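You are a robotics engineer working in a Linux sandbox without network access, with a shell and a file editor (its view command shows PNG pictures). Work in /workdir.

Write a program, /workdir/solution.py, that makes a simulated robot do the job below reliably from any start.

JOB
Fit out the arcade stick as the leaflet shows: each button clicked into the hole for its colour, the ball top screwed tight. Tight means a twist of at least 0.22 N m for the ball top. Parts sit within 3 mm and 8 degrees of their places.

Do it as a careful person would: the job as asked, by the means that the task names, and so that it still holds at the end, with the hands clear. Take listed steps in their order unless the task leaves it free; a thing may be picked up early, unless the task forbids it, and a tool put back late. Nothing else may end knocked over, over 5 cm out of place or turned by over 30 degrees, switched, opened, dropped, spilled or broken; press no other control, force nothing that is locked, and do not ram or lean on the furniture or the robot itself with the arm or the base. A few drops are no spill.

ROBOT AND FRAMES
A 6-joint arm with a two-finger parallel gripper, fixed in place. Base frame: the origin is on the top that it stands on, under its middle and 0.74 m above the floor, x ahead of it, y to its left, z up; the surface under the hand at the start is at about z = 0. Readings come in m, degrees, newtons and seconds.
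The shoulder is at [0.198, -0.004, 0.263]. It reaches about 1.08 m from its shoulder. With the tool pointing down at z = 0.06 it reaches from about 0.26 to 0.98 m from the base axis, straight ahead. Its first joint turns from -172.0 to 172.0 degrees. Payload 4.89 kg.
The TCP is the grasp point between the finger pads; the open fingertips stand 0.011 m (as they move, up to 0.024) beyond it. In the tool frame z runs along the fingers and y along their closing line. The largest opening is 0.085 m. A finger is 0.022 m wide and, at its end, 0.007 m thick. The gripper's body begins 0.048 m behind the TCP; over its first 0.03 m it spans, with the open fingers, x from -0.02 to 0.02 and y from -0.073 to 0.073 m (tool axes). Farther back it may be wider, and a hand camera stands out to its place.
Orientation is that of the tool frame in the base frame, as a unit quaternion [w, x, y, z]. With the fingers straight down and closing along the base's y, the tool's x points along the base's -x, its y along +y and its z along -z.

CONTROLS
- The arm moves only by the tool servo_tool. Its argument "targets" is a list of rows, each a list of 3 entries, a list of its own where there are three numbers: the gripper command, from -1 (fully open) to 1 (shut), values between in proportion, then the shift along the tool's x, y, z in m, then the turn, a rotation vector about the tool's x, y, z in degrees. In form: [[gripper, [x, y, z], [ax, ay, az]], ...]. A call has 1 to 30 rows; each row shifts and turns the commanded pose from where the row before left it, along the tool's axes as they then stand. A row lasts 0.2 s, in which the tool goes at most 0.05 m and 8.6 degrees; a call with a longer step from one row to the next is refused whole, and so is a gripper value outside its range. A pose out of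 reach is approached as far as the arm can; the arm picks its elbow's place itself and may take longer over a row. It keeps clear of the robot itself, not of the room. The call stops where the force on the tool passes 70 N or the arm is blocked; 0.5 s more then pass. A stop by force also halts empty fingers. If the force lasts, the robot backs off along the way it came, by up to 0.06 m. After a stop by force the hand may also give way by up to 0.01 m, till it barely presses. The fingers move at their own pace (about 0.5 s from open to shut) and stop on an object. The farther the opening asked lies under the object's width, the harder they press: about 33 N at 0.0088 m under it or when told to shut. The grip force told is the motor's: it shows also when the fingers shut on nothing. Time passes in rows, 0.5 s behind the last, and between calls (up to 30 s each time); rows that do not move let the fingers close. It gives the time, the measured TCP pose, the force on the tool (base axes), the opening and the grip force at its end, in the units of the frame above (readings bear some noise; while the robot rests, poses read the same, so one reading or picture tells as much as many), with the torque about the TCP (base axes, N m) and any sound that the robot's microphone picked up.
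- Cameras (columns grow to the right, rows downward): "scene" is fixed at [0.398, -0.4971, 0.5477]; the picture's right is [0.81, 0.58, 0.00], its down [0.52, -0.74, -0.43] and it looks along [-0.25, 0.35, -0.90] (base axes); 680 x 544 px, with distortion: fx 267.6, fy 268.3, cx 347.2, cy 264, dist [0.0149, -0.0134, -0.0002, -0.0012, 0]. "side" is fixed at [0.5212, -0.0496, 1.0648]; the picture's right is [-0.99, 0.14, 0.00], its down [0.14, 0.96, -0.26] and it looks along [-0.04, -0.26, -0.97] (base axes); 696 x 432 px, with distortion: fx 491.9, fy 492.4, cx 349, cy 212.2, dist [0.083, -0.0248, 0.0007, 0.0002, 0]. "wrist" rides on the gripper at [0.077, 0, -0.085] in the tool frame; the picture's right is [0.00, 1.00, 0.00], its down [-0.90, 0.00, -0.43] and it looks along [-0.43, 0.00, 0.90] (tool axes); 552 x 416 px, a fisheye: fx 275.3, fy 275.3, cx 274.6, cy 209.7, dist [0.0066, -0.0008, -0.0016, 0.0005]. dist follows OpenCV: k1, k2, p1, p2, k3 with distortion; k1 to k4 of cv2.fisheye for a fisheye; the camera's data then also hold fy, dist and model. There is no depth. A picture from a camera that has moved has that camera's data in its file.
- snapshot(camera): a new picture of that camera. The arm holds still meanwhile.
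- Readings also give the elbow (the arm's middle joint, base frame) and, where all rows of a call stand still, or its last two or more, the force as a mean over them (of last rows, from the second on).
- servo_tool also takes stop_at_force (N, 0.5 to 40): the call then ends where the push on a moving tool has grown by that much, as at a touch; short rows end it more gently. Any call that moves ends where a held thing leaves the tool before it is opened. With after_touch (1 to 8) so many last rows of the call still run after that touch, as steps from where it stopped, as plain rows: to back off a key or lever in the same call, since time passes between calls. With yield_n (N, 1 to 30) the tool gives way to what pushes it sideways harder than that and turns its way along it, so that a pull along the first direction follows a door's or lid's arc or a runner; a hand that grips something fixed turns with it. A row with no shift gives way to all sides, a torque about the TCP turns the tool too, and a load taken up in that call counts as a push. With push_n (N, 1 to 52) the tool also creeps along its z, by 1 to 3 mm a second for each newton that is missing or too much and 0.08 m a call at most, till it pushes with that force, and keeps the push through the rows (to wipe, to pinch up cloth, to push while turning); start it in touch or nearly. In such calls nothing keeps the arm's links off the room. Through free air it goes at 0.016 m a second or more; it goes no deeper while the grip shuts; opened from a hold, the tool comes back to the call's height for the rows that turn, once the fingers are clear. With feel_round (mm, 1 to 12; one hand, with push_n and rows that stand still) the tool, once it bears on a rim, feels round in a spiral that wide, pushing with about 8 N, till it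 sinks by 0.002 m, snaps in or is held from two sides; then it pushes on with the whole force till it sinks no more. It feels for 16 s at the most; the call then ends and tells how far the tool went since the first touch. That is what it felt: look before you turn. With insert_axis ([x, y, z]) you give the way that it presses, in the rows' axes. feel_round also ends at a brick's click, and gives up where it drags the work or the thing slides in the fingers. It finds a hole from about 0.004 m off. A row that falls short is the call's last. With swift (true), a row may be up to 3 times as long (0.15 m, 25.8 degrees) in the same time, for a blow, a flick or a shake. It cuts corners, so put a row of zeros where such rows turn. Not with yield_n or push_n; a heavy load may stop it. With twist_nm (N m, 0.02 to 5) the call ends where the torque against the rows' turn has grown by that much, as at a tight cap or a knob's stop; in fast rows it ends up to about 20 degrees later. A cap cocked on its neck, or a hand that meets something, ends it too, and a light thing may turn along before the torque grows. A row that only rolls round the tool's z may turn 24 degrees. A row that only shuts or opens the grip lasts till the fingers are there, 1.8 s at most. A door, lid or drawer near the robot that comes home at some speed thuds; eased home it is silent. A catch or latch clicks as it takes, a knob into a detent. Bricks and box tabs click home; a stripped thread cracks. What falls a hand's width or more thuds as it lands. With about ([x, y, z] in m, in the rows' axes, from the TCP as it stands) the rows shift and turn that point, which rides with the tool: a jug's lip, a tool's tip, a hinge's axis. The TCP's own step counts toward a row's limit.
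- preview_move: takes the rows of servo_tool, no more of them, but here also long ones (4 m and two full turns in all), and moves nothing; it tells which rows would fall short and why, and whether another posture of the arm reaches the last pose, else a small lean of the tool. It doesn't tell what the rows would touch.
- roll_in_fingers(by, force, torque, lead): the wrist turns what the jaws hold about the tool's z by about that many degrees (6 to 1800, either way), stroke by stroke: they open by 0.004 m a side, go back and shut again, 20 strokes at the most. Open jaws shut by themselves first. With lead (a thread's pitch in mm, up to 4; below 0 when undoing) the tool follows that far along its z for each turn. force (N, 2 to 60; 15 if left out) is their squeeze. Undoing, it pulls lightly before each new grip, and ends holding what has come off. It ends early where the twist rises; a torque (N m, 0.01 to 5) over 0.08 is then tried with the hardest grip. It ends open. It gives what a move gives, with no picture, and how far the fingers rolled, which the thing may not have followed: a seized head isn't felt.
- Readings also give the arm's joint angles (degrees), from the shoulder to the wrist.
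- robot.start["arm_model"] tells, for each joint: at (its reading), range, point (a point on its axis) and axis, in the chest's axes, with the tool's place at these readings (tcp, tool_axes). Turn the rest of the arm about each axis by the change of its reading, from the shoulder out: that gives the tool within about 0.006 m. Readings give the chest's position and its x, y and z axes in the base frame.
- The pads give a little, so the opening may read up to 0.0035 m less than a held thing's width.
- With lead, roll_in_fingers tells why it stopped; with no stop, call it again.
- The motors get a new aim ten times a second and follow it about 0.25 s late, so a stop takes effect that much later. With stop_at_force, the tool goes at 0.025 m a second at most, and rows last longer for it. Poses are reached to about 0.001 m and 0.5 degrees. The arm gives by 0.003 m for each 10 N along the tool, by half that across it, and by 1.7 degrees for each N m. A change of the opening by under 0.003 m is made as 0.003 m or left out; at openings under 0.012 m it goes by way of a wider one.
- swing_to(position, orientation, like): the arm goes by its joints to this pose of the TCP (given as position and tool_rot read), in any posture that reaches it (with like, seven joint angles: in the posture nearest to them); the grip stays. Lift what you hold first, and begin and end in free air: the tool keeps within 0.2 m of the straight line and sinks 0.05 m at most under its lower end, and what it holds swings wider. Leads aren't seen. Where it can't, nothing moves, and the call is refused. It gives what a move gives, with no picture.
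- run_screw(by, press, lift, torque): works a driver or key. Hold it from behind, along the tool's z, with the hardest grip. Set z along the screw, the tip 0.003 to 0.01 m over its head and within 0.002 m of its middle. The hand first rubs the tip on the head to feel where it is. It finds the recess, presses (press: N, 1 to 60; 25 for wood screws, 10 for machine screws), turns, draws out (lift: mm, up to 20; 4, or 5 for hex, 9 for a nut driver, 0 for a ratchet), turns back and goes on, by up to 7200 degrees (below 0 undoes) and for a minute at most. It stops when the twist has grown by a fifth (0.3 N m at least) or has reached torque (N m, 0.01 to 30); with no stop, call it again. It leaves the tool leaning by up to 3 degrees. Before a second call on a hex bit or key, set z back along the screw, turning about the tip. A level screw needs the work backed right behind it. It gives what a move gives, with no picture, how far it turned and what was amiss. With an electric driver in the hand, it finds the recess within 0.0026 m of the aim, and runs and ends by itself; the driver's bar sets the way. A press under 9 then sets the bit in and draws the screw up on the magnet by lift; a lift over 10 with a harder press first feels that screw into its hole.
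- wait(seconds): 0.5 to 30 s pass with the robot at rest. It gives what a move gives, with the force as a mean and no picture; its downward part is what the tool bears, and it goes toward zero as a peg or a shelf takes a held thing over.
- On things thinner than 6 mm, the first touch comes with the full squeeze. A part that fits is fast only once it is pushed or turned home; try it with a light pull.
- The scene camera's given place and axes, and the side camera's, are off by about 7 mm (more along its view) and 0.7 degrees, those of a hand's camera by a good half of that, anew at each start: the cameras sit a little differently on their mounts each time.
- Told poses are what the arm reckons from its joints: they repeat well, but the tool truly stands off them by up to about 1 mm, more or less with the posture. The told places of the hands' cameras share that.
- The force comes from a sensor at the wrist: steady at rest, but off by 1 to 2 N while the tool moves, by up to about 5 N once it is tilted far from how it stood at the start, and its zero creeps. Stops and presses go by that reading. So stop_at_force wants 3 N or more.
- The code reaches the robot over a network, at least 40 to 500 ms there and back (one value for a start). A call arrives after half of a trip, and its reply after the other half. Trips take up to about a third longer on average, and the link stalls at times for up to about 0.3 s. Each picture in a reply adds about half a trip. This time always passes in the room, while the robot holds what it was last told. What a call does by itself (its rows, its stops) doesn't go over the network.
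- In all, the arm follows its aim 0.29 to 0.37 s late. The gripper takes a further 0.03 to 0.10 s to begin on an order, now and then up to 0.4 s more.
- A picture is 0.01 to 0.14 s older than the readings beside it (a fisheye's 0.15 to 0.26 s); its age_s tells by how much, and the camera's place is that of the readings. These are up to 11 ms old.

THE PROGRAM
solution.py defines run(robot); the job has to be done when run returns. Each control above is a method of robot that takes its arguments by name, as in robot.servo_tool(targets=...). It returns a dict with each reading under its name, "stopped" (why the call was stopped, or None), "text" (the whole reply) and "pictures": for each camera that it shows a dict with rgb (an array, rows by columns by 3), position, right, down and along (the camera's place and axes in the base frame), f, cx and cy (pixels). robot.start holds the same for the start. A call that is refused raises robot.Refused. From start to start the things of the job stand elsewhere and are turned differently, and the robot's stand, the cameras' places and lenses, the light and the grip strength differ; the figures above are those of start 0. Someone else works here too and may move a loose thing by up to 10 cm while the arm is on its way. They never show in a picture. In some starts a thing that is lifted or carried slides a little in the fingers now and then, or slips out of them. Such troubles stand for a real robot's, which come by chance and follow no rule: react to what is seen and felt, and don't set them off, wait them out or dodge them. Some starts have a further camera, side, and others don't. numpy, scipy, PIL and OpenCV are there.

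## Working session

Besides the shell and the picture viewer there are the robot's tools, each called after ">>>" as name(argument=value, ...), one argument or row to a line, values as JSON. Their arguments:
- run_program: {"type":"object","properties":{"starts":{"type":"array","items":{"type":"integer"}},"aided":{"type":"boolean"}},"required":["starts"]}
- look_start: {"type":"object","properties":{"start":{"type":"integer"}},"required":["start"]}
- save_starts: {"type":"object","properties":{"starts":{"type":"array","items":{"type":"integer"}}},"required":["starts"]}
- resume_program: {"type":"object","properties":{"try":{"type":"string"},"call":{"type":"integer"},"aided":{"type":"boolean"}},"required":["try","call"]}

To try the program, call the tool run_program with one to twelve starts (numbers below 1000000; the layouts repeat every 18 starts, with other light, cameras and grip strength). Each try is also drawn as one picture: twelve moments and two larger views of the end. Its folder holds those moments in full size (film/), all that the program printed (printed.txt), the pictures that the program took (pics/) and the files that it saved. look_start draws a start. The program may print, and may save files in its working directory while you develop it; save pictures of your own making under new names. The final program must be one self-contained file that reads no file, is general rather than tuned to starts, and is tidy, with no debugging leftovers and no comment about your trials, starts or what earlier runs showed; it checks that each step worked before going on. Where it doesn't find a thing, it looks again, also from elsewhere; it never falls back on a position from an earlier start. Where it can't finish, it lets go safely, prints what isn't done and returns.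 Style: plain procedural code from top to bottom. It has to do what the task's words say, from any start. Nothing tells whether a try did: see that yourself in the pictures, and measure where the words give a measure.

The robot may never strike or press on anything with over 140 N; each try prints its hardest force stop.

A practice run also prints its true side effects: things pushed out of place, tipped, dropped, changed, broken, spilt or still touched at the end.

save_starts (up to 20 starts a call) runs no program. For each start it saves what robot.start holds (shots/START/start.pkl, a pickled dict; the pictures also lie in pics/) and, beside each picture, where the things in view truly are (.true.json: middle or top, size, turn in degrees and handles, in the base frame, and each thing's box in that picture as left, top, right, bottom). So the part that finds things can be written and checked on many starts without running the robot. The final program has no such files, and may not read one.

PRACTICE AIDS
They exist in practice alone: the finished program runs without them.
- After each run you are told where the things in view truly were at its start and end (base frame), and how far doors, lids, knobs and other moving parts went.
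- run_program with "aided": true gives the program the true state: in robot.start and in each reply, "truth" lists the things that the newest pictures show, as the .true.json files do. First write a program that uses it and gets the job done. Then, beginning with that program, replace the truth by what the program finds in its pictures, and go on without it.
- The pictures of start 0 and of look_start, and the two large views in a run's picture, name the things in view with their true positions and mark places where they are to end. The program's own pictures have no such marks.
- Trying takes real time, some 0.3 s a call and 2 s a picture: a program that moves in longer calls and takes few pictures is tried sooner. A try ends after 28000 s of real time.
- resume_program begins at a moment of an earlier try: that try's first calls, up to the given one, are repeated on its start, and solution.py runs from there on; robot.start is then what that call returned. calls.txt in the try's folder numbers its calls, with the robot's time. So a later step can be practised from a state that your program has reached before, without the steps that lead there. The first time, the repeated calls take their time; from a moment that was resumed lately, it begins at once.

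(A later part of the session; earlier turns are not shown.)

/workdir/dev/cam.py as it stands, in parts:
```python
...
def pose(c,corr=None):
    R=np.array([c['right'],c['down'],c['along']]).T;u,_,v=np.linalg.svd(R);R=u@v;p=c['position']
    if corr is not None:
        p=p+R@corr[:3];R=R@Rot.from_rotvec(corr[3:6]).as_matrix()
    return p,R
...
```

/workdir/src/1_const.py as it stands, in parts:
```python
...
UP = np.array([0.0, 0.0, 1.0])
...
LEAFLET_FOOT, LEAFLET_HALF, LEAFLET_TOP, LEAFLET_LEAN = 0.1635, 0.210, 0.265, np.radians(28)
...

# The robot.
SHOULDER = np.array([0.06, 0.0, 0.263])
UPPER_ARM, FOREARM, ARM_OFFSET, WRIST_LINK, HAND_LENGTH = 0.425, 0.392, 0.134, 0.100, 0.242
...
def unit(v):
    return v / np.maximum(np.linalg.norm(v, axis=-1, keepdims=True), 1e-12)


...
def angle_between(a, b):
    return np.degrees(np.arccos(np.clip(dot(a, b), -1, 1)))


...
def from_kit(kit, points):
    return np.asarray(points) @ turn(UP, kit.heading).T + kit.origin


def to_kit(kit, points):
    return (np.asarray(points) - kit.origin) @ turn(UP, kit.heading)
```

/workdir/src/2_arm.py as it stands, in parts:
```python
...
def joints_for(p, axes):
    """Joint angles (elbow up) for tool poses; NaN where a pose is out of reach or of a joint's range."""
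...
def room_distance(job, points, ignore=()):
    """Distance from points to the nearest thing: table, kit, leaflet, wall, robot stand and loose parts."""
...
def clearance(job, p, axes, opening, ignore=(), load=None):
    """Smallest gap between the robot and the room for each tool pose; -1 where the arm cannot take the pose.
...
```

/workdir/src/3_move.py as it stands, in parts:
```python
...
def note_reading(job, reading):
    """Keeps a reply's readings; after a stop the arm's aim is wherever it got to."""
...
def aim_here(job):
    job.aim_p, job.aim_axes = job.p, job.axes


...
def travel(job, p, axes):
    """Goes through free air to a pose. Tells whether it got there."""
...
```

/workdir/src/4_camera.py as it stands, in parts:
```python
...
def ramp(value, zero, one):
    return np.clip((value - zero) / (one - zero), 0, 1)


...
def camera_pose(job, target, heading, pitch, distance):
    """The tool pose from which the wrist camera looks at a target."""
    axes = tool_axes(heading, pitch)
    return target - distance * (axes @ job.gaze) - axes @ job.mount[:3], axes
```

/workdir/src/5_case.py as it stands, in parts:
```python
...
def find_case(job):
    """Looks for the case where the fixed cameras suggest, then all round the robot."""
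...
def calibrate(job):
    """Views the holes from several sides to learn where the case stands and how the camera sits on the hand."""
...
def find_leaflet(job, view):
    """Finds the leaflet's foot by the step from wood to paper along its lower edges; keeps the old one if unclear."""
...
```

```bash
cd /workdir; df -h . | tail -1; python3 - <<'E'
s=open('/workdir/src/1_const.py').read()
s=s.replace('''# The robot.
''','''# The loose parts, as solids of revolution: convex pieces, each a list of (radius, height) about a reference point.
BALL_RADIUS = 0.0175
SHAPES = {
    "button": SimpleNamespace(radius=0.0165, low=-0.0235, high=0.0075, span=0.027, pieces=[
        [(0.0125, -0.0235), (0.0146, -0.0205), (0.0146, -0.0015)],
        [(0.0165, -0.0015), (0.0165, 0.0010), (0.0155, 0.0020)],
        [(0.0122, 0.0020), (0.0122, 0.0050), (0.0095, 0.0068), (0.0040, 0.0075)]]),
    "sleeve": SimpleNamespace(radius=0.007, low=-0.0145, high=0.0145, span=0.017, pieces=[[(0.007, -0.0145), (0.007, 0.0145)]]),
    "washer": SimpleNamespace(radius=0.019, low=-0.001, high=0.001, span=0.019, pieces=[[(0.019, -0.001), (0.019, 0.001)]]),
    "ball": SimpleNamespace(radius=BALL_RADIUS, low=-0.0145, high=BALL_RADIUS, span=BALL_RADIUS, pieces=[
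        [(BALL_RADIUS * np.cos(a), BALL_RADIUS * np.sin(a)) for a in np.radians(np.arange(-85, 90, 10))]]),
}

# The robot.
''')
open('/workdir/src/1_const.py','w').write(s)
E
cat >> src/4_camera.py <<'E'
def in_sight(job, eyes, target, ignore=()):
    """For each eye: is the line to the target free of known things?"""
    along = target + unit(eyes - target)[:, None] * np.linspace(0.012, 0.16, 16)[:, None]
    return room_distance(job, along, ignore).min(1) > 0.008


def go_and_look(job, target, distances, pitches, earlier=(), ignore=()):
    """Looks at a target from a free station close at hand, from another side than the earlier views. None if there is none."""
    poses = [camera_pose(job, target, heading, pitch, distance)
             for heading in range(0, 360, 20) for pitch in pitches for distance in distances]
    p, axes = np.array([pose[0] for pose in poses]), np.array([pose[1] for pose in poses])
    eyes = p + axes @ job.mount[:3]
    cost = np.abs(joints_for(p, axes) - joints_for(job.p, job.axes)).max(1) + 3 * in_sight(job, eyes, target, ignore) * -1.0
    cost += np.tile(np.add.outer(0.5 * np.arange(len(pitches)), 0.7 * np.arange(len(distances))).ravel(), 18)
    for view in earlier:
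        cost += 6 * ramp(angle_between(unit(eyes - target), unit(view.p - target)), 45, 0)
    cost[clearance(job, p, axes, job.reading["opening"]) < 0.015] = np.inf
    for i in np.argsort(cost)[:5]:
        if np.isfinite(cost[i]) and travel(job, p[i], axes[i]):
            return look(job)
    return None


E
cat > dev/wrap.py <<'E'


# ---- dev wrapper
import pickle, time, traceback, builtins
np.set_printoptions(precision=4, suppress=True, linewidth=200)
_LOG = open("log.txt", "w")
def print(*a, **k): builtins.print(*a, file=_LOG, flush=True)
class _Spy:
    def __init__(s, robot):
        s._r = robot; s.start = robot.start; s.Refused = robot.Refused; s.truth = robot.start.get("truth"); s.n = 0
    def __getattr__(s, name):
        f = getattr(s._r, name)
        def call(**k):
            r = f(**k); s.n += 1
            if name == "snapshot": s.truth = r.get("truth"); s.last = k["camera"]
            elif name != "preview_move":
                extra = {a: b for a, b in r.items() if a not in ('time_s','position','tool_rot','force','torque','opening','grip_force','stopped','pictures','text','truth','joint angles','elbow','chest position','chest axes','arm_model',"joints allow a turn about the tool's z of",'mean force') and not a.startswith('stopped in')}
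                builtins.print(s.n, name, len(k.get('targets', [])), {a: b for a, b in k.items() if a != 'targets'}, 't', r['time_s'], r['position'], 'F', r['force'], 'T', r['torque'], 'op', r['opening'], r['grip_force'], str(r['stopped'])[:90], extra, file=_CALLS, flush=True)
            return r
        return call
_CALLS = open("moves.txt", "w"); _VIEWS = open("views.pkl", "wb")
_look = look
_tag = [""]; _count = [0]
def look(job):
    v = _look(job)
    v.index = _count[0]; _count[0] += 1
    d = {k: x for k, x in vars(v).items() if k not in ("rgb", "light") and np.size(x) < 100}
    st = {k: getattr(job, k) for k in ("kit", "mount", "leaflet", "held", "aim_p", "aim_axes", "parts", "gaze")}
    st["parts"] = [SimpleNamespace(**{k: x for k, x in vars(q).items() if k != "views"}) for q in st["parts"]]
    st["held"] = st["held"] and SimpleNamespace(**{k: x for k, x in vars(st["held"]).items() if k != "views"})
    pickle.dump(dict(view=d, truth=job.robot.truth, tag=_tag[0] or "/".join(f.name for f in traceback.extract_stack()[-5:-1]), call=job.robot.n, t=job.reading["time_s"], **st), _VIEWS); _VIEWS.flush()
    return v
_run = run
def run(robot):
    t = time.time()
    try: _run(_Spy(robot))
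    except Exception: traceback.print_exc(file=_LOG); _LOG.flush(); raise
    print("real time", round(time.time() - t), "cpu", round(time.process_time()))
E
cat > dev/collect.py <<'E'
def start_job(robot):
    job = SimpleNamespace(robot=robot, heard="", grip=-1.0, held=None, parts=[], kit=None,
                          leaflet=SimpleNamespace(origin=np.array([0, LEAFLET_FOOT, 0]), heading=0.0, half=LEAFLET_HALF + 0.1))
    note_reading(job, robot.start)
    aim_here(job)
    wrist = robot.start["pictures"]["wrist"]
    job.mount = np.concatenate([(np.array(wrist["position"]) - job.p) @ job.axes, np.zeros(3)])
    job.gaze = np.array(wrist["along"]) @ job.axes
    return job

def run(robot):
    job = start_job(robot)
    _tag[0]='find'
    job.kit = find_case(job); print(job.kit)
    _tag[0]='calib'
    calibrate(job); print(job.kit, job.mount)
    seen={}
    for x in (0, 0.27, -0.25):
        _tag[0]='over'
        v = go_and_look(job, from_kit(job.kit, [x, 0.05, 0]), (0.42, 0.36), (20, 10))
        if x == 0: print(find_leaflet(job, v), job.leaflet)
        for t in robot.truth: seen[t['name'], tuple(t['centre'])] = t
    for t in seen.values():
        kind = [k for k in SHAPES if k in t['name']]
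        if kind: job.parts.append(SimpleNamespace(kind=kind[0], name=t['name'], p=np.array(t['centre']), measured=False))
    for part in sorted(job.parts, key=lambda q: to_kit(job.kit, q.p)[0]):
        views = []
        for i in range(3):
            _tag[0] = ('close', part.name, tuple(part.p))
            v = go_and_look(job, part.p, (0.19, 0.23, 0.28), (-10, 5, 25), views, (part,))
            if v is None: print('no view', part); break
            views.append(v)
        print(part.name, part.p, [(int(np.linalg.norm(v.p-part.p)*1e3), int(angle_between(unit(v.p-part.p), UP))) for v in views])
E
cat src/[1-5]*.py dev/collect.py dev/wrap.py > solution.py
```

```text
/dev/vda        252G  1.5G   80G   2% /
```

>>> run_program(
  starts=[10],
  aided=true,
)

```text
start 10: the program ran to its end; ended at 163 s after 91 calls; force stops 0; side effects: none; picture: runs/009_start10/film.png
truly, at the start (base frame, m): shaft sleeve middle [0.489, -0.444, 0.023], turned -98.0 degrees; dust washer middle [0.81, -0.305, 0.02], turned -180.0 degrees; red arcade button middle [0.349, -0.129, 0.016], turned 148.0 degrees; orange arcade button middle [0.264, -0.145, 0.015], turned -52.0 degrees; yellow arcade button middle [0.138, -0.395, 0.015], turned 116.0 degrees; white arcade button middle [0.183, -0.141, 0.015], turned -100.0 degrees; blue arcade button middle [0.325, -0.405, 0.023], turned -180.0 degrees; teal arcade button middle [0.316, -0.213, 0.023], turned -113.0 degrees; green arcade button middle [0.248, -0.401, 0.023], turned -89.0 degrees; white arcade button middle [0.228, -0.321, 0.023], turned -73.0 degrees; ball top middle [0.757, -0.339, 0.024], turned 104.0 degrees; leaflet middle [0.59, -0.567, 0.133], turned -180.0 degrees; arcade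 stick case middle [0.53, -0.305, 0.054], turned -180.0 degrees; green project board middle [0.53, -0.305, 0.012], turned -180.0 degrees
truly, at the end (base frame, m): shaft sleeve middle [0.489, -0.444, 0.023], turned -98.0 degrees; dust washer middle [0.81, -0.305, 0.02], turned -180.0 degrees; red arcade button middle [0.349, -0.129, 0.016], turned 148.0 degrees; orange arcade button middle [0.264, -0.145, 0.015], turned -52.0 degrees; yellow arcade button middle [0.138, -0.395, 0.015], turned 116.0 degrees; white arcade button middle [0.183, -0.141, 0.015], turned -100.0 degrees; blue arcade button middle [0.325, -0.405, 0.023], turned -180.0 degrees; teal arcade button middle [0.316, -0.213, 0.023], turned -113.0 degrees; green arcade button middle [0.248, -0.401, 0.023], turned -89.0 degrees; white arcade button middle [0.228, -0.321, 0.023], turned -73.0 degrees; ball top middle [0.757, -0.339, 0.024], turned 104.0 degrees; arcade stick case middle [0.53, -0.305, 0.054], turned -180.0 degrees; green project board middle [0.53, -0.305, 0.012], turned -180.0 degrees
```

```bash
cd /workdir; d=$(ls -d runs/* | tail -1); cat $d/log.txt | cut -c1-250; grep -v "None {}" $d/moves.txt | cut -c1-300 | head
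```

```text
namespace(origin=array([ 0.528 , -0.3025,  0.    ]), heading=180.0)
namespace(origin=array([ 0.53  , -0.3059, -0.0007]), heading=np.float64(179.26095738415188)) [ 0.0748  0.0001 -0.08   -0.0021 -0.0102  0.0123]
0.2103112 namespace(origin=array([-0.064,  0.163,  0.   ]), heading=np.float64(0.0), half=0.21)
dust washer [ 0.81  -0.305  0.02 ] [(189, 35), (190, 35), (189, 35)]
ball top [ 0.757 -0.339  0.024] [(190, 35), (189, 35), (190, 35)]
shaft sleeve [ 0.489 -0.444  0.023] [(188, 35), (190, 35), (189, 20)]
red arcade button [ 0.349 -0.129  0.016] [(190, 35), (189, 35), (189, 20)]
blue arcade button [ 0.325 -0.405  0.023] [(189, 35), (190, 35), (189, 35)]
teal arcade button [ 0.316 -0.213  0.023] [(190, 35), (189, 35), (189, 35)]
orange arcade button [ 0.264 -0.145  0.015] [(189, 35), (190, 35), (279, 35)]
green arcade button [ 0.248 -0.401  0.023] [(190, 35), (190, 35), (189, 35)]
white arcade button [ 0.228 -0.321  0.023] [(189, 35), (190, 35), (189, 35)]
white arcade button [ 0.183 -0.141  0.015] [(190, 0), (279, 35), (280, 35)]
yellow arcade button [ 0.138 -0.395  0.015] [(188, 35), (189, 35), (189, 20)]
real time 143 cpu 3
```

```bash
cd /workdir && ls -la . src dev runs && cat src/1_const.py src/2_arm.py
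```

```text
.:
total 72
drwxr-xr-x  8 agent agent  4096 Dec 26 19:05 .
drwxr-xr-x 22 root  root   4096 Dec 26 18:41 ..
drwxr-xr-x  2 agent agent  4096 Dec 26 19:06 dev
drwxr-xr-x  2 agent agent  4096 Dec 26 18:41 pics
drwxr-xr-x 10 agent agent  4096 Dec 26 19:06 runs
drwxr-xr-x 20 agent agent  4096 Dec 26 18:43 shots
-rw-r--r--  1 agent agent 33751 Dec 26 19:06 solution.py
drwxr-xr-x  2 agent agent  4096 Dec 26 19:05 src
drwxr-xr-x  3 agent agent  4096 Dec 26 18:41 start0

dev:
total 8584
drwxr-xr-x 2 agent agent    4096 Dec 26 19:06 .
drwxr-xr-x 8 agent agent    4096 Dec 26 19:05 ..
-rw-r--r-- 1 agent agent 1800991 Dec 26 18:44 a.png
-rw-r--r-- 1 agent agent    2310 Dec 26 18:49 base0.py
-rw-r--r-- 1 agent agent    2743 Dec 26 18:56 calib.py
-rw-r--r-- 1 agent agent    1973 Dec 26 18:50 cam.py
-rw-r--r-- 1 agent agent    1644 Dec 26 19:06 collect.py
-rw-r--r-- 1 agent agent     176 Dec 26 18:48 corr0.npy
-rw-r--r-- 1 agent agent     176 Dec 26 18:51 corr0b.npy
-rw-r--r-- 1 agent agent     176 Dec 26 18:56 corr6.npy
-rw-r--r-- 1 agent agent     688 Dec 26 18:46 e1.py
-rw-r--r-- 1 agent agent     919 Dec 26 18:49 e2.py
-rw-r--r-- 1 agent agent    1206 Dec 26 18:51 e3.py
-rw-r--r-- 1 agent agent    1279 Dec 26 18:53 e4.py
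-rw-r--r-- 1 agent agent    2205 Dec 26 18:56 e5.py
-rw-r--r-- 1 agent agent    1807 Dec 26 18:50 fit1.py
-rw-r--r-- 1 agent agent    1392 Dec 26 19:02 geo2.py
-rw-r--r-- 1 agent agent    1102 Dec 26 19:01 handgeo.py
-rw-r--r-- 1 agent agent     585 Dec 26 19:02 layouts.py
-rw-r--r-- 1 agent agent 1412005 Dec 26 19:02 m1.png
-rw-r--r-- 1 agent agent 2223550 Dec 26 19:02 m2.png
-rw-r--r-- 1 agent agent 3264874 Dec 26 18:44 m3.png
-rw-r--r-- 1 agent agent     561 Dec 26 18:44 mont.py
-rw-r--r-- 1 agent agent    2313 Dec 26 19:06 wrap.py

runs:
total 40
drwxr-xr-x 10 agent agent 4096 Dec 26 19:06 .
drwxr-xr-x  8 agent agent 4096 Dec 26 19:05 ..
drwxr-xr-x  3 agent agent 4096 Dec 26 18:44 002_start6
drwxr-xr-x  4 agent agent 4096 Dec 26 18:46 003_start0
drwxr-xr-x  4 agent agent 4096 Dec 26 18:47 004_start0
drwxr-xr-x  4 agent agent 4096 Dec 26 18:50 005_start0
drwxr-xr-x  4 agent agent 4096 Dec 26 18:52 006_start0
drwxr-xr-x  4 agent agent 4096 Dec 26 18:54 007_start6
drwxr-xr-x  4 agent agent 4096 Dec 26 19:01 008_start0
drwxr-xr-x  4 agent agent 4096 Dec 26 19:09 009_start10

src:
total 48
drwxr-xr-x 2 agent agent 4096 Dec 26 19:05 .
drwxr-xr-x 8 agent agent 4096 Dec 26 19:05 ..
-rw-r--r-- 1 agent agent 3922 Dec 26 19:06 1_const.py
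-rw-r--r-- 1 agent agent 7142 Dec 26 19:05 2_arm.py
-rw-r--r-- 1 agent agent 5984 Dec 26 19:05 3_move.py
-rw-r--r-- 1 agent agent 4351 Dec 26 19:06 4_camera.py
-rw-r--r-- 1 agent agent 8395 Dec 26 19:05 5_case.py
"""Fits out the arcade stick: back row of buttons, front row, shaft sleeve, dust washer, ball top.

Lengths are in metres. The kit frame has its origin on the table under the middle of the case,
x toward the buttons' end of the case, y toward the leaflet and z up.
"""
from types import SimpleNamespace

import cv2
import numpy as np
from scipy.optimize import least_squares
from scipy.spatial.transform import Rotation

UP = np.array([0.0, 0.0, 1.0])

# The kit, in the kit frame. The holes are listed in the leaflet's order.
MAT_Z, RAIL_Z, PANEL_Z = 0.008, 0.023, 0.060
BOARD_HALF, CASE_HALF, RAIL_WIDTH = (0.350, 0.145), (0.154, 0.104), 0.012
HOLE_COLOURS = ["white", "yellow", "orange", "red", "white", "green", "teal", "blue"]
HOLES = np.array([[113.0, 22.2, 60], [77.0, 29.2, 60], [41.0, 29.2, 60], [5.0, 15.4, 60],
                  [106.0, -17.1, 60], [70.0, -10.1, 60], [34.0, -10.1, 60], [-2.0, -23.8, 60]]) / 1000
HOLE_RADIUS = 0.015
SHAFT = np.array([-0.085, -0.0023, PANEL_Z])
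SHAFT_HEIGHT = 0.039
STUDS = [(-0.280, 0.0, 0.016, 0.019), (-0.220, 0.075, 0.004, 0.020), (-0.220, -0.075, 0.004, 0.020)]  # x, y, radius, top
LEAFLET_FOOT, LEAFLET_HALF, LEAFLET_TOP, LEAFLET_LEAN = 0.1635, 0.210, 0.265, np.radians(28)
WALL_Y = 0.37

# The loose parts, as solids of revolution: convex pieces, each a list of (radius, height) about a reference point.
BALL_RADIUS = 0.0175
SHAPES = {
    "button": SimpleNamespace(radius=0.0165, low=-0.0235, high=0.0075, span=0.027, pieces=[
        [(0.0125, -0.0235), (0.0146, -0.0205), (0.0146, -0.0015)],
        [(0.0165, -0.0015), (0.0165, 0.0010), (0.0155, 0.0020)],
        [(0.0122, 0.0020), (0.0122, 0.0050), (0.0095, 0.0068), (0.0040, 0.0075)]]),
    "sleeve": SimpleNamespace(radius=0.007, low=-0.0145, high=0.0145, span=0.017, pieces=[[(0.007, -0.0145), (0.007, 0.0145)]]),
    "washer": SimpleNamespace(radius=0.019, low=-0.001, high=0.001, span=0.019, pieces=[[(0.019, -0.001), (0.019, 0.001)]]),
    "ball": SimpleNamespace(radius=BALL_RADIUS, low=-0.0145, high=BALL_RADIUS, span=BALL_RADIUS, pieces=[
        [(BALL_RADIUS * np.cos(a), BALL_RADIUS * np.sin(a)) for a in np.radians(np.arange(-85, 90, 10))]]),
}

# The robot.
SHOULDER = np.array([0.06, 0.0, 0.263])
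UPPER_ARM, FOREARM, ARM_OFFSET, WRIST_LINK, HAND_LENGTH = 0.425, 0.392, 0.134, 0.100, 0.242
JOINT_LOW = np.radians([-160, -85, 14, -55, 20, -168])
JOINT_HIGH = np.radians([160, 105, 160, 260, 160, 168])
PLATE_MIDDLE, PLATE_HALF = np.array([0.022, -0.050, 0.085]), np.array([0.143, 0.172, 0.017])
MAST = np.array([-0.08, -0.18, 0.0])
FULL_OPENING = 0.085


class GiveUp(Exception):
    """A step cannot be finished."""


# ---------------------------------------------------------------- geometry

def unit(v):
    return v / np.maximum(np.linalg.norm(v, axis=-1, keepdims=True), 1e-12)


def dot(a, b):
    return np.sum(a * b, axis=-1)


def turn(axis, degrees):
    """Rotation matrices about a unit axis."""
    return Rotation.from_rotvec(np.radians(degrees)[..., None] * np.asarray(axis)).as_matrix()


def angle_between(a, b):
    return np.degrees(np.arccos(np.clip(dot(a, b), -1, 1)))


def frame_along(axis):
    """A rotation matrix whose z column is the given axis."""
    x = unit(np.cross([0.0, 1.0, 0.0] if abs(axis[1]) < 0.9 else [1.0, 0.0, 0.0], axis))
    return np.column_stack([x, np.cross(axis, x), axis])


def tool_axes(heading, pitch=0.0):
    """Tool pointing down, looking toward `heading`; at a pitch of 25 degrees its camera looks straight down."""
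    return turn(UP, heading) @ np.diag([-1.0, 1.0, -1.0]) @ turn([0, 1, 0], pitch)


def circle(count):
    a = np.linspace(0, 2 * np.pi, count, endpoint=False)
    return np.column_stack([np.cos(a), np.sin(a), np.zeros(count)])


def from_kit(kit, points):
    return np.asarray(points) @ turn(UP, kit.heading).T + kit.origin


def to_kit(kit, points):
    return (np.asarray(points) - kit.origin) @ turn(UP, kit.heading)


# ---------------------------------------------------------------- the arm and what it must keep clear of

def joints_for(p, axes):
    """Joint angles (elbow up) for tool poses; NaN where a pose is out of reach or of a joint's range."""
    x, z = axes[..., 0], axes[..., 2]
    w = p - HAND_LENGTH * z - SHOULDER
    with np.errstate(invalid="ignore"):
        q1 = np.arctan2(w[..., 1], w[..., 0]) - np.arcsin(ARM_OFFSET / np.hypot(w[..., 0], w[..., 1]))
        ahead = np.stack([np.cos(q1), np.sin(q1), 0 * q1], -1)
        side = np.cross(UP, ahead)
        link = unit(np.cross(z, side))
        v = w - WRIST_LINK * link
        out, high = dot(v, ahead), v[..., 2]
        q3 = np.arccos((out ** 2 + high ** 2 - UPPER_ARM ** 2 - FOREARM ** 2) / (2 * UPPER_ARM * FOREARM))
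        q2 = np.arctan2(out, high) - np.arctan2(FOREARM * np.sin(q3), UPPER_ARM + FOREARM * np.cos(q3))
        q4 = q2 + q3 + np.arctan2(link[..., 2], dot(link, ahead))
        q5 = np.arccos(np.clip(dot(z, side), -1, 1))
    q6 = np.arctan2(-dot(x, np.cross(z, link)), -dot(x, link))
    return np.stack([q1, q2, q3, q4, q5, q6], -1)


def within_range(q, slack=0.0):
    return np.all((q > JOINT_LOW - slack) & (q < JOINT_HIGH + slack), axis=-1)


def arm_at(q):
    """Tool pose, and the places of the arm's joints, for joint angles."""
    q1, q2, q3, q4, q5, q6 = (q[..., i, None] for i in range(6))
    ahead = np.concatenate([np.cos(q1), np.sin(q1), 0 * q1], -1)
    side = np.cross(UP, ahead)
    elbow = SHOULDER + UPPER_ARM * (np.sin(q2) * ahead + np.cos(q2) * UP)
    wrist1 = elbow + FOREARM * (np.sin(q2 + q3) * ahead + np.cos(q2 + q3) * UP)
    link = np.cos(q4 - q2 - q3) * ahead + np.sin(q4 - q2 - q3) * UP
    wrist2 = wrist1 + ARM_OFFSET * side
    wrist3 = wrist2 + WRIST_LINK * link
    z = np.cos(q5) * side + np.sin(q5) * np.cross(side, link)
    x = -np.cos(q6) * link - np.sin(q6) * np.cross(z, link)
    return SimpleNamespace(p=wrist3 + HAND_LENGTH * z, axes=np.stack([x, np.cross(z, x), z], -1), side=side,
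                           elbow=elbow, wrist1=wrist1, wrist2=wrist2, wrist3=wrist3, link=link)


def tip_reach(opening):
    """How far the fingertips stand beyond the TCP."""
    return np.interp(opening, [0, 0.014, 0.033, 0.045, 0.060, 0.085], [0.0243, 0.0243, 0.0233, 0.0218, 0.019, 0.011])


def hand_balls(opening):
    """The hand as balls (x, y, z, radius) in the tool frame; the bulkier members include a margin."""
    tip, half = tip_reach(opening), opening / 2
    balls = []
    for s in (-1, 1):
        for x in (-0.009, -0.003, 0.003, 0.009):
            balls += [(x, s * (half + y), tip - z, 0.002) for y in (0.002, 0.0058) for z in (0.002, 0.009, 0.018)]
        for x in (-0.006, 0.006):
            balls += [(x, s * (half + 0.007), tip - 0.028, 0.007), (x, s * (half + 0.009), tip - 0.041, 0.010)]
        for x in (-0.009, 0.009):
            for t in (0, 1 / 3, 2 / 3, 1):
                balls.append((x, s * ((1 - t) * (half + 0.021) + t * 0.060), (1 - t) * (tip - 0.050) - t * 0.088, 0.014))
        balls += [(0, s * 0.018, z, 0.023) for z in (-0.068, -0.095)]
        balls += [(-0.042, s * 0.010, z, 0.017) for z in (-0.104, -0.122)]
    balls += [(0, 0, z, 0.046) for z in (-0.135, -0.165, -0.200)]
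    balls += [(0.081, 0, -0.109, 0.028), (0.052, 0, -0.125, 0.014)]
    return np.array(balls)


def box_distance(points, middle, half):
    d = np.abs(points - middle) - half
    return np.linalg.norm(np.maximum(d, 0), axis=-1) + np.minimum(d.max(-1), 0)


def rod_distance(points, start, axis, length, radius):
    """Distance to a solid cylinder."""
    v = points - start
    along = dot(v, axis)
    outward = np.sqrt(np.maximum(dot(v, v) - along ** 2, 0)) - radius
    endward = np.abs(along - length / 2) - length / 2
    return np.hypot(np.maximum(outward, 0), np.maximum(endward, 0)) + np.minimum(np.maximum(outward, endward), 0)


def leaflet_distance(leaflet, local):
    v = (local - leaflet.origin) @ turn(UP, leaflet.heading)
    front = v[..., 2] * np.sin(LEAFLET_LEAN) - v[..., 1] * np.cos(LEAFLET_LEAN)
    d = np.stack([np.abs(v[..., 0]) - leaflet.half, front, v[..., 2] - LEAFLET_TOP], -1)
    return np.maximum(np.linalg.norm(np.maximum(d[..., :2], 0), axis=-1) + np.minimum(d[..., :2].max(-1), 0), d[..., 2])


def room_distance(job, points, ignore=()):
    """Distance from points to the nearest thing: table, kit, leaflet, wall, robot stand and loose parts."""
    local = to_kit(job.kit, points)
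    folded = np.abs(local)
    d = [local[..., 2], WALL_Y - local[..., 1], leaflet_distance(job.leaflet, local) - 0.004,
         box_distance(local, 0, [*BOARD_HALF, MAT_Z]), box_distance(local, 0, [*CASE_HALF, PANEL_Z]),
         box_distance(folded, [BOARD_HALF[0] - RAIL_WIDTH / 2, 0, 0], [RAIL_WIDTH / 2, BOARD_HALF[1], RAIL_Z]),
         box_distance(points, PLATE_MIDDLE, PLATE_HALF) - 0.002,
         rod_distance(points, SHOULDER * [1, 1, 0], UP, 0.34, 0.080), rod_distance(points, MAST, UP, 1.2, 0.04)]
    d += [rod_distance(local, np.array([x, y, 0]), UP, top, radius) for x, y, radius, top in STUDS]
    if "shaft" not in ignore:
        d.append(rod_distance(local, SHAFT, UP, SHAFT_HEIGHT, 0.006))
    for part in job.parts:
        if not any(part is other for other in ignore):
            shape = SHAPES[part.kind]
            if part.measured and part.kind != "ball":
                d.append(rod_distance(points, part.p + shape.low * part.axis, part.axis, shape.high - shape.low, shape.radius))
            else:
                d.append(np.linalg.norm(points - part.p, axis=-1) - (shape.radius if part.measured else shape.span + 0.003))
    return np.min(d, axis=0)


def clearance(job, p, axes, opening, ignore=(), load=None):
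    """Smallest gap between the robot and the room for each tool pose; -1 where the arm cannot take the pose.

    `load` holds further balls that ride with the tool.
    """
    p, axes = np.reshape(p, (-1, 3)), np.reshape(axes, (-1, 3, 3))
    gap = np.full(len(p), -1.0)
    q = joints_for(p, axes)
    balls = hand_balls(opening) if load is None else np.vstack([hand_balls(opening), load])
    for chunk in np.array_split(np.flatnonzero(within_range(q, 1e-3)), len(p) // 500 + 1):
        arm = arm_at(q[chunk])
        hand = p[chunk, None] + balls[:, :3] @ axes[chunk].transpose(0, 2, 1)
        links = np.stack([arm.wrist3, arm.wrist3 - 0.025 * arm.axes[..., 2], arm.wrist2, arm.wrist2 - 0.025 * arm.link,
                          arm.wrist1, arm.wrist1 - 0.02 * arm.side, 0.75 * arm.wrist1 + 0.25 * arm.elbow,
                          0.5 * (arm.wrist1 + arm.elbow)], 1)
        upper = rod_distance(hand, (SHOULDER + 0.138 * arm.side)[:, None] - 0.07 * unit(arm.elbow - SHOULDER)[:, None],
                             unit(arm.elbow - SHOULDER)[:, None], UPPER_ARM + 0.14, 0.075)
        fore = rod_distance(hand, arm.elbow[:, None], unit(arm.wrist1 - arm.elbow)[:, None], FOREARM + 0.04, 0.05)
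        hand_gap = np.minimum(room_distance(job, hand, ignore), np.minimum(upper, fore)) - balls[:, 3]
        gap[chunk] = np.minimum(hand_gap.min(1), room_distance(job, links, ignore).min(1) - 0.065)
    return gap
```

```bash
cd /workdir && cat src/3_move.py src/4_camera.py
```

```text
# ---------------------------------------------------------------- moving

def note_reading(job, reading):
    """Keeps a reply's readings; after a stop the arm's aim is wherever it got to."""
    job.reading = reading
    w, x, y, z = reading["tool_rot"]
    job.p, job.axes = np.array(reading["position"]), Rotation.from_quat([x, y, z, w]).as_matrix()
    job.heard += " " + str(reading.get("heard", ""))
    job.stopped = reading["stopped"] or next((key for key in reading if key.startswith("out of reach")), None)
    if job.stopped:
        aim_here(job)


def aim_here(job):
    job.aim_p, job.aim_axes = job.p, job.axes


def rows_for(job, poses, p, axes):
    rows = []
    for next_p, next_axes in poses:
        rows.append([job.grip, ((next_p - p) @ axes).tolist(),
                     Rotation.from_matrix(axes.T @ next_axes).as_rotvec(degrees=True).tolist()])
        p, axes = next_p, next_axes
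    return rows


def follow(job, poses, **options):
    """Leads the tool through poses, a row for each. Tells whether it got to the last."""
    for first in range(0, len(poses), 30):
        some = poses[first:first + 30]
        rows = rows_for(job, some, job.aim_p, job.aim_axes)
        job.aim_p, job.aim_axes = some[-1]
        note_reading(job, job.robot.servo_tool(targets=rows, **options))
        if job.stopped:
            return False
    return True


def stand_still(job, rows=1, **options):
    return follow(job, [(job.aim_p, job.aim_axes)] * rows, **options)


def set_opening(job, opening):
    grip = float(np.clip(1 - 2 * opening / FULL_OPENING, -1, 1))
    if abs(grip - job.grip) > 1e-6:
        job.grip = grip
        stand_still(job)


def eased(steps):
    """Fractions of a way that starts and ends gently and never goes faster than 1 / steps a row."""
    ramp = np.array([0.3, 0.65])
    speeds = np.concatenate([ramp, np.ones(max(0, int(np.ceil(steps - 1.9)))), ramp[::-1]])
    return np.cumsum(speeds) / speeds.sum()


def line(p0, axes0, p1, axes1, step=0.03):
    spin = Rotation.from_matrix(axes0.T @ axes1).as_rotvec()
    steps = max(np.linalg.norm(p1 - p0) / step, np.degrees(np.linalg.norm(spin)) / 8)
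    return [(p0 + t * (p1 - p0), axes0 @ Rotation.from_rotvec(t * spin).as_matrix()) for t in eased(steps)]


def arc(p0, axes0, p1, axes1):
    """Poses on the way that turns all joints evenly; None if an end is out of reach."""
    q0, q1 = joints_for(p0, axes0), joints_for(p1, axes1)
    if np.isnan(q0 + q1).any():
        return None
    fine = arm_at(np.linspace(q0, q1, 21))
    spins = Rotation.from_matrix(fine.axes[:-1].transpose(0, 2, 1) @ fine.axes[1:]).magnitude()
    steps = 20 * max(np.linalg.norm(np.diff(fine.p, axis=0), axis=1).max() / 0.042, np.degrees(spins.max()) / 8.2)
    way = arm_at(q0 + eased(steps)[:, None] * (q1 - q0))
    return list(zip(way.p, way.axes))


def move_straight(job, p, axes=None, step=0.03, **options):
    way = line(job.aim_p, job.aim_axes, p, job.aim_axes if axes is None else axes, step)
    return follow(job, way + way[-1:], **options)


def feel_to(job, p, force=4.0):
    """Goes slowly toward p and stops at a touch. Tells whether the way was free."""
    return move_straight(job, p, step=0.005, stop_at_force=force)


def settle(job, p, axes):
    """Trims the tool, in free air, onto a pose."""
    for _ in range(3):
        if np.linalg.norm(job.p - p) < 0.0003:
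            return
        aim_here(job)
        follow(job, line(job.p, job.axes, p, axes)[1::2] + [(p, axes)])


def way_gap(job, way, opening, ignore=(), load=None):
    return clearance(job, np.array([p for p, _ in way]), np.array([a for _, a in way]), opening, ignore, load)


def pose_aloft(p, axes, height):
    """A pose above p with the tool pointing down, in easy reach and with about the same wrist angle."""
    flat = (p - SHOULDER) * [1, 1, 0]
    aloft = SHOULDER * [1, 1, 0] + unit(flat) * np.clip(np.linalg.norm(flat), 0.36, 0.80) + UP * max(height, p[2])
    q = joints_for(aloft, tool_axes(0))
    q[5] = np.clip(np.nan_to_num(joints_for(p, axes)[5]), JOINT_LOW[5], JOINT_HIGH[5])
    return aloft, arm_at(q).axes


def plan_travel(job, p, axes):
    """Stretches of a way to a pose that keep clear of everything known; None if there is none."""
    here, goal = (job.aim_p, job.aim_axes), (p, axes)
    opening = job.reading["opening"]
    load = None if job.held is None else np.array([[*job.held.offset, SHAPES[job.held.kind].span]])
    ignore = () if job.held is None else (job.held,)
    first, last = way_gap(job, [here, goal], opening, ignore, load)
    routes = [[goal]]
    for height in (0.14, 0.20, 0.27, 0.34):
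        raised = [(np.array([*end[:2], max(end[2], height)]), end_axes) for end, end_axes in (here, goal)]
        aloft = [pose_aloft(*here, height), pose_aloft(*goal, height)]
        routes += [[raised[0], goal], [raised[1], goal], raised + [goal], [aloft[0], goal], [aloft[1], goal], aloft + [goal]]
    best, best_margin = None, -0.012
    for route in routes:
        stretches = [arc(*a, *b) for a, b in zip([here] + route, route)]
        if any(stretch is None for stretch in stretches):
            continue
        way = sum(stretches, [])
        places = np.array([q for q, _ in way])
        wanted = np.minimum.reduce([np.full(len(way), 0.02),
                                    first + 0.15 * np.linalg.norm(places - here[0], axis=1),
                                    last + 0.15 * np.linalg.norm(places - p, axis=1)])
        margin = np.min(way_gap(job, way, opening, ignore, load) - wanted)
        if margin > best_margin:
            best, best_margin = stretches, margin
        if margin > -0.002:
            break
    return best


def travel(job, p, axes):
    """Goes through free air to a pose. Tells whether it got there."""
    aim_here(job)
    stretches = plan_travel(job, p, axes)
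    if stretches is None:
        return False
    stretches[-1] += [(p, axes)]
    return all(follow(job, stretch) for stretch in stretches)


# ---------------------------------------------------------------- pictures

def make_view(picture):
    left, _, right = np.linalg.svd(np.column_stack([picture["right"], picture["down"], picture["along"]]))
    rgb = np.ascontiguousarray(picture["rgb"][..., :3]).astype(np.float32) / 255
    return SimpleNamespace(rgb=rgb, light=rgb ** 2.2, p=np.array(picture["position"]), axes=left @ right,
                           focal=np.array([picture["f"], picture.get("fy", picture["f"])]),
                           centre=np.array([picture["cx"], picture["cy"]]),
                           dist=np.append(picture.get("dist", []), np.zeros(5)), fisheye=picture.get("model") == "fisheye")


def place_camera(view, mount):
    """Sets a wrist view's place from the tool's pose and the camera's mount (shift in the tool frame, small turn)."""
    view.p = view.tool_p + view.tool_axes @ mount[:3]
    view.axes = view.told_axes @ Rotation.from_rotvec(mount[3:]).as_matrix()
    return view


def look(job):
    """A picture from the wrist camera."""
    view = make_view(job.robot.snapshot(camera="wrist")["pictures"]["wrist"])
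    view.told_p, view.told_axes = view.p, view.axes
    view.tool_p, view.tool_axes, view.opening = job.p, job.axes, job.reading["opening"]
    return place_camera(view, job.mount)


def project(view, points):
    v = (points - view.p) @ view.axes
    k = view.dist
    if view.fisheye:
        r = np.hypot(v[..., 0], v[..., 1]) + 1e-12
        t = np.arctan2(r, v[..., 2])
        flat = v[..., :2] * (t * np.polyval([k[3], k[2], k[1], k[0], 1], t * t) / r)[..., None]
    else:
        flat = np.clip(v[..., :2] / np.maximum(v[..., 2:], 1e-6), -2, 2)
        flat = flat * np.polyval([k[4], k[1], k[0], 1], np.minimum(dot(flat, flat), 3))[..., None]
    return flat * view.focal + view.centre


def rays(view, pixels):
    """Unit directions, in the base frame, of a wrist view's pixels."""
    flat = (pixels - view.centre) / view.focal
    r = np.linalg.norm(flat, axis=-1, keepdims=True) + 1e-12
    t = r
    for _ in range(4):
        t = r / np.polyval([*view.dist[3::-1], 1], t * t)
    return np.concatenate([flat / r * np.sin(t), np.cos(t)], -1) @ view.axes.T


def sample(image, pixels, smooth=False):
    """Image values at a two-dimensional array of pixel places; zero outside the image."""
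    return cv2.remap(image, pixels.astype(np.float32), None, cv2.INTER_CUBIC if smooth else cv2.INTER_LINEAR)


def ramp(value, zero, one):
    return np.clip((value - zero) / (one - zero), 0, 1)


def plan_grid(middle, half, cell):
    """Points of a level square grid; columns run along x and rows along y."""
    steps = np.arange(-half, half + cell / 2, cell)
    x, y = np.meshgrid(steps, steps)
    return np.stack([x, y, 0 * x], -1) + middle


def camera_pose(job, target, heading, pitch, distance):
    """The tool pose from which the wrist camera looks at a target."""
    axes = tool_axes(heading, pitch)
    return target - distance * (axes @ job.gaze) - axes @ job.mount[:3], axes


def in_sight(job, eyes, target, ignore=()):
    """For each eye: is the line to the target free of known things?"""
    along = target + unit(eyes - target)[:, None] * np.linspace(0.012, 0.16, 16)[:, None]
    return room_distance(job, along, ignore).min(1) > 0.008


def go_and_look(job, target, distances, pitches, earlier=(), ignore=()):
    """Looks at a target from a free station close at hand, from another side than the earlier views. None if there is none."""
    poses = [camera_pose(job, target, heading, pitch, distance)
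             for heading in range(0, 360, 20) for pitch in pitches for distance in distances]
    p, axes = np.array([pose[0] for pose in poses]), np.array([pose[1] for pose in poses])
    eyes = p + axes @ job.mount[:3]
    cost = np.abs(joints_for(p, axes) - joints_for(job.p, job.axes)).max(1) + 3 * in_sight(job, eyes, target, ignore) * -1.0
    cost += np.tile(np.add.outer(0.5 * np.arange(len(pitches)), 0.7 * np.arange(len(distances))).ravel(), 18)
    for view in earlier:
        cost += 6 * ramp(angle_between(unit(eyes - target), unit(view.p - target)), 45, 0)
    cost[clearance(job, p, axes, job.reading["opening"]) < 0.015] = np.inf
    for i in np.argsort(cost)[:5]:
        if np.isfinite(cost[i]) and travel(job, p[i], axes[i]):
            return look(job)
    return None
```

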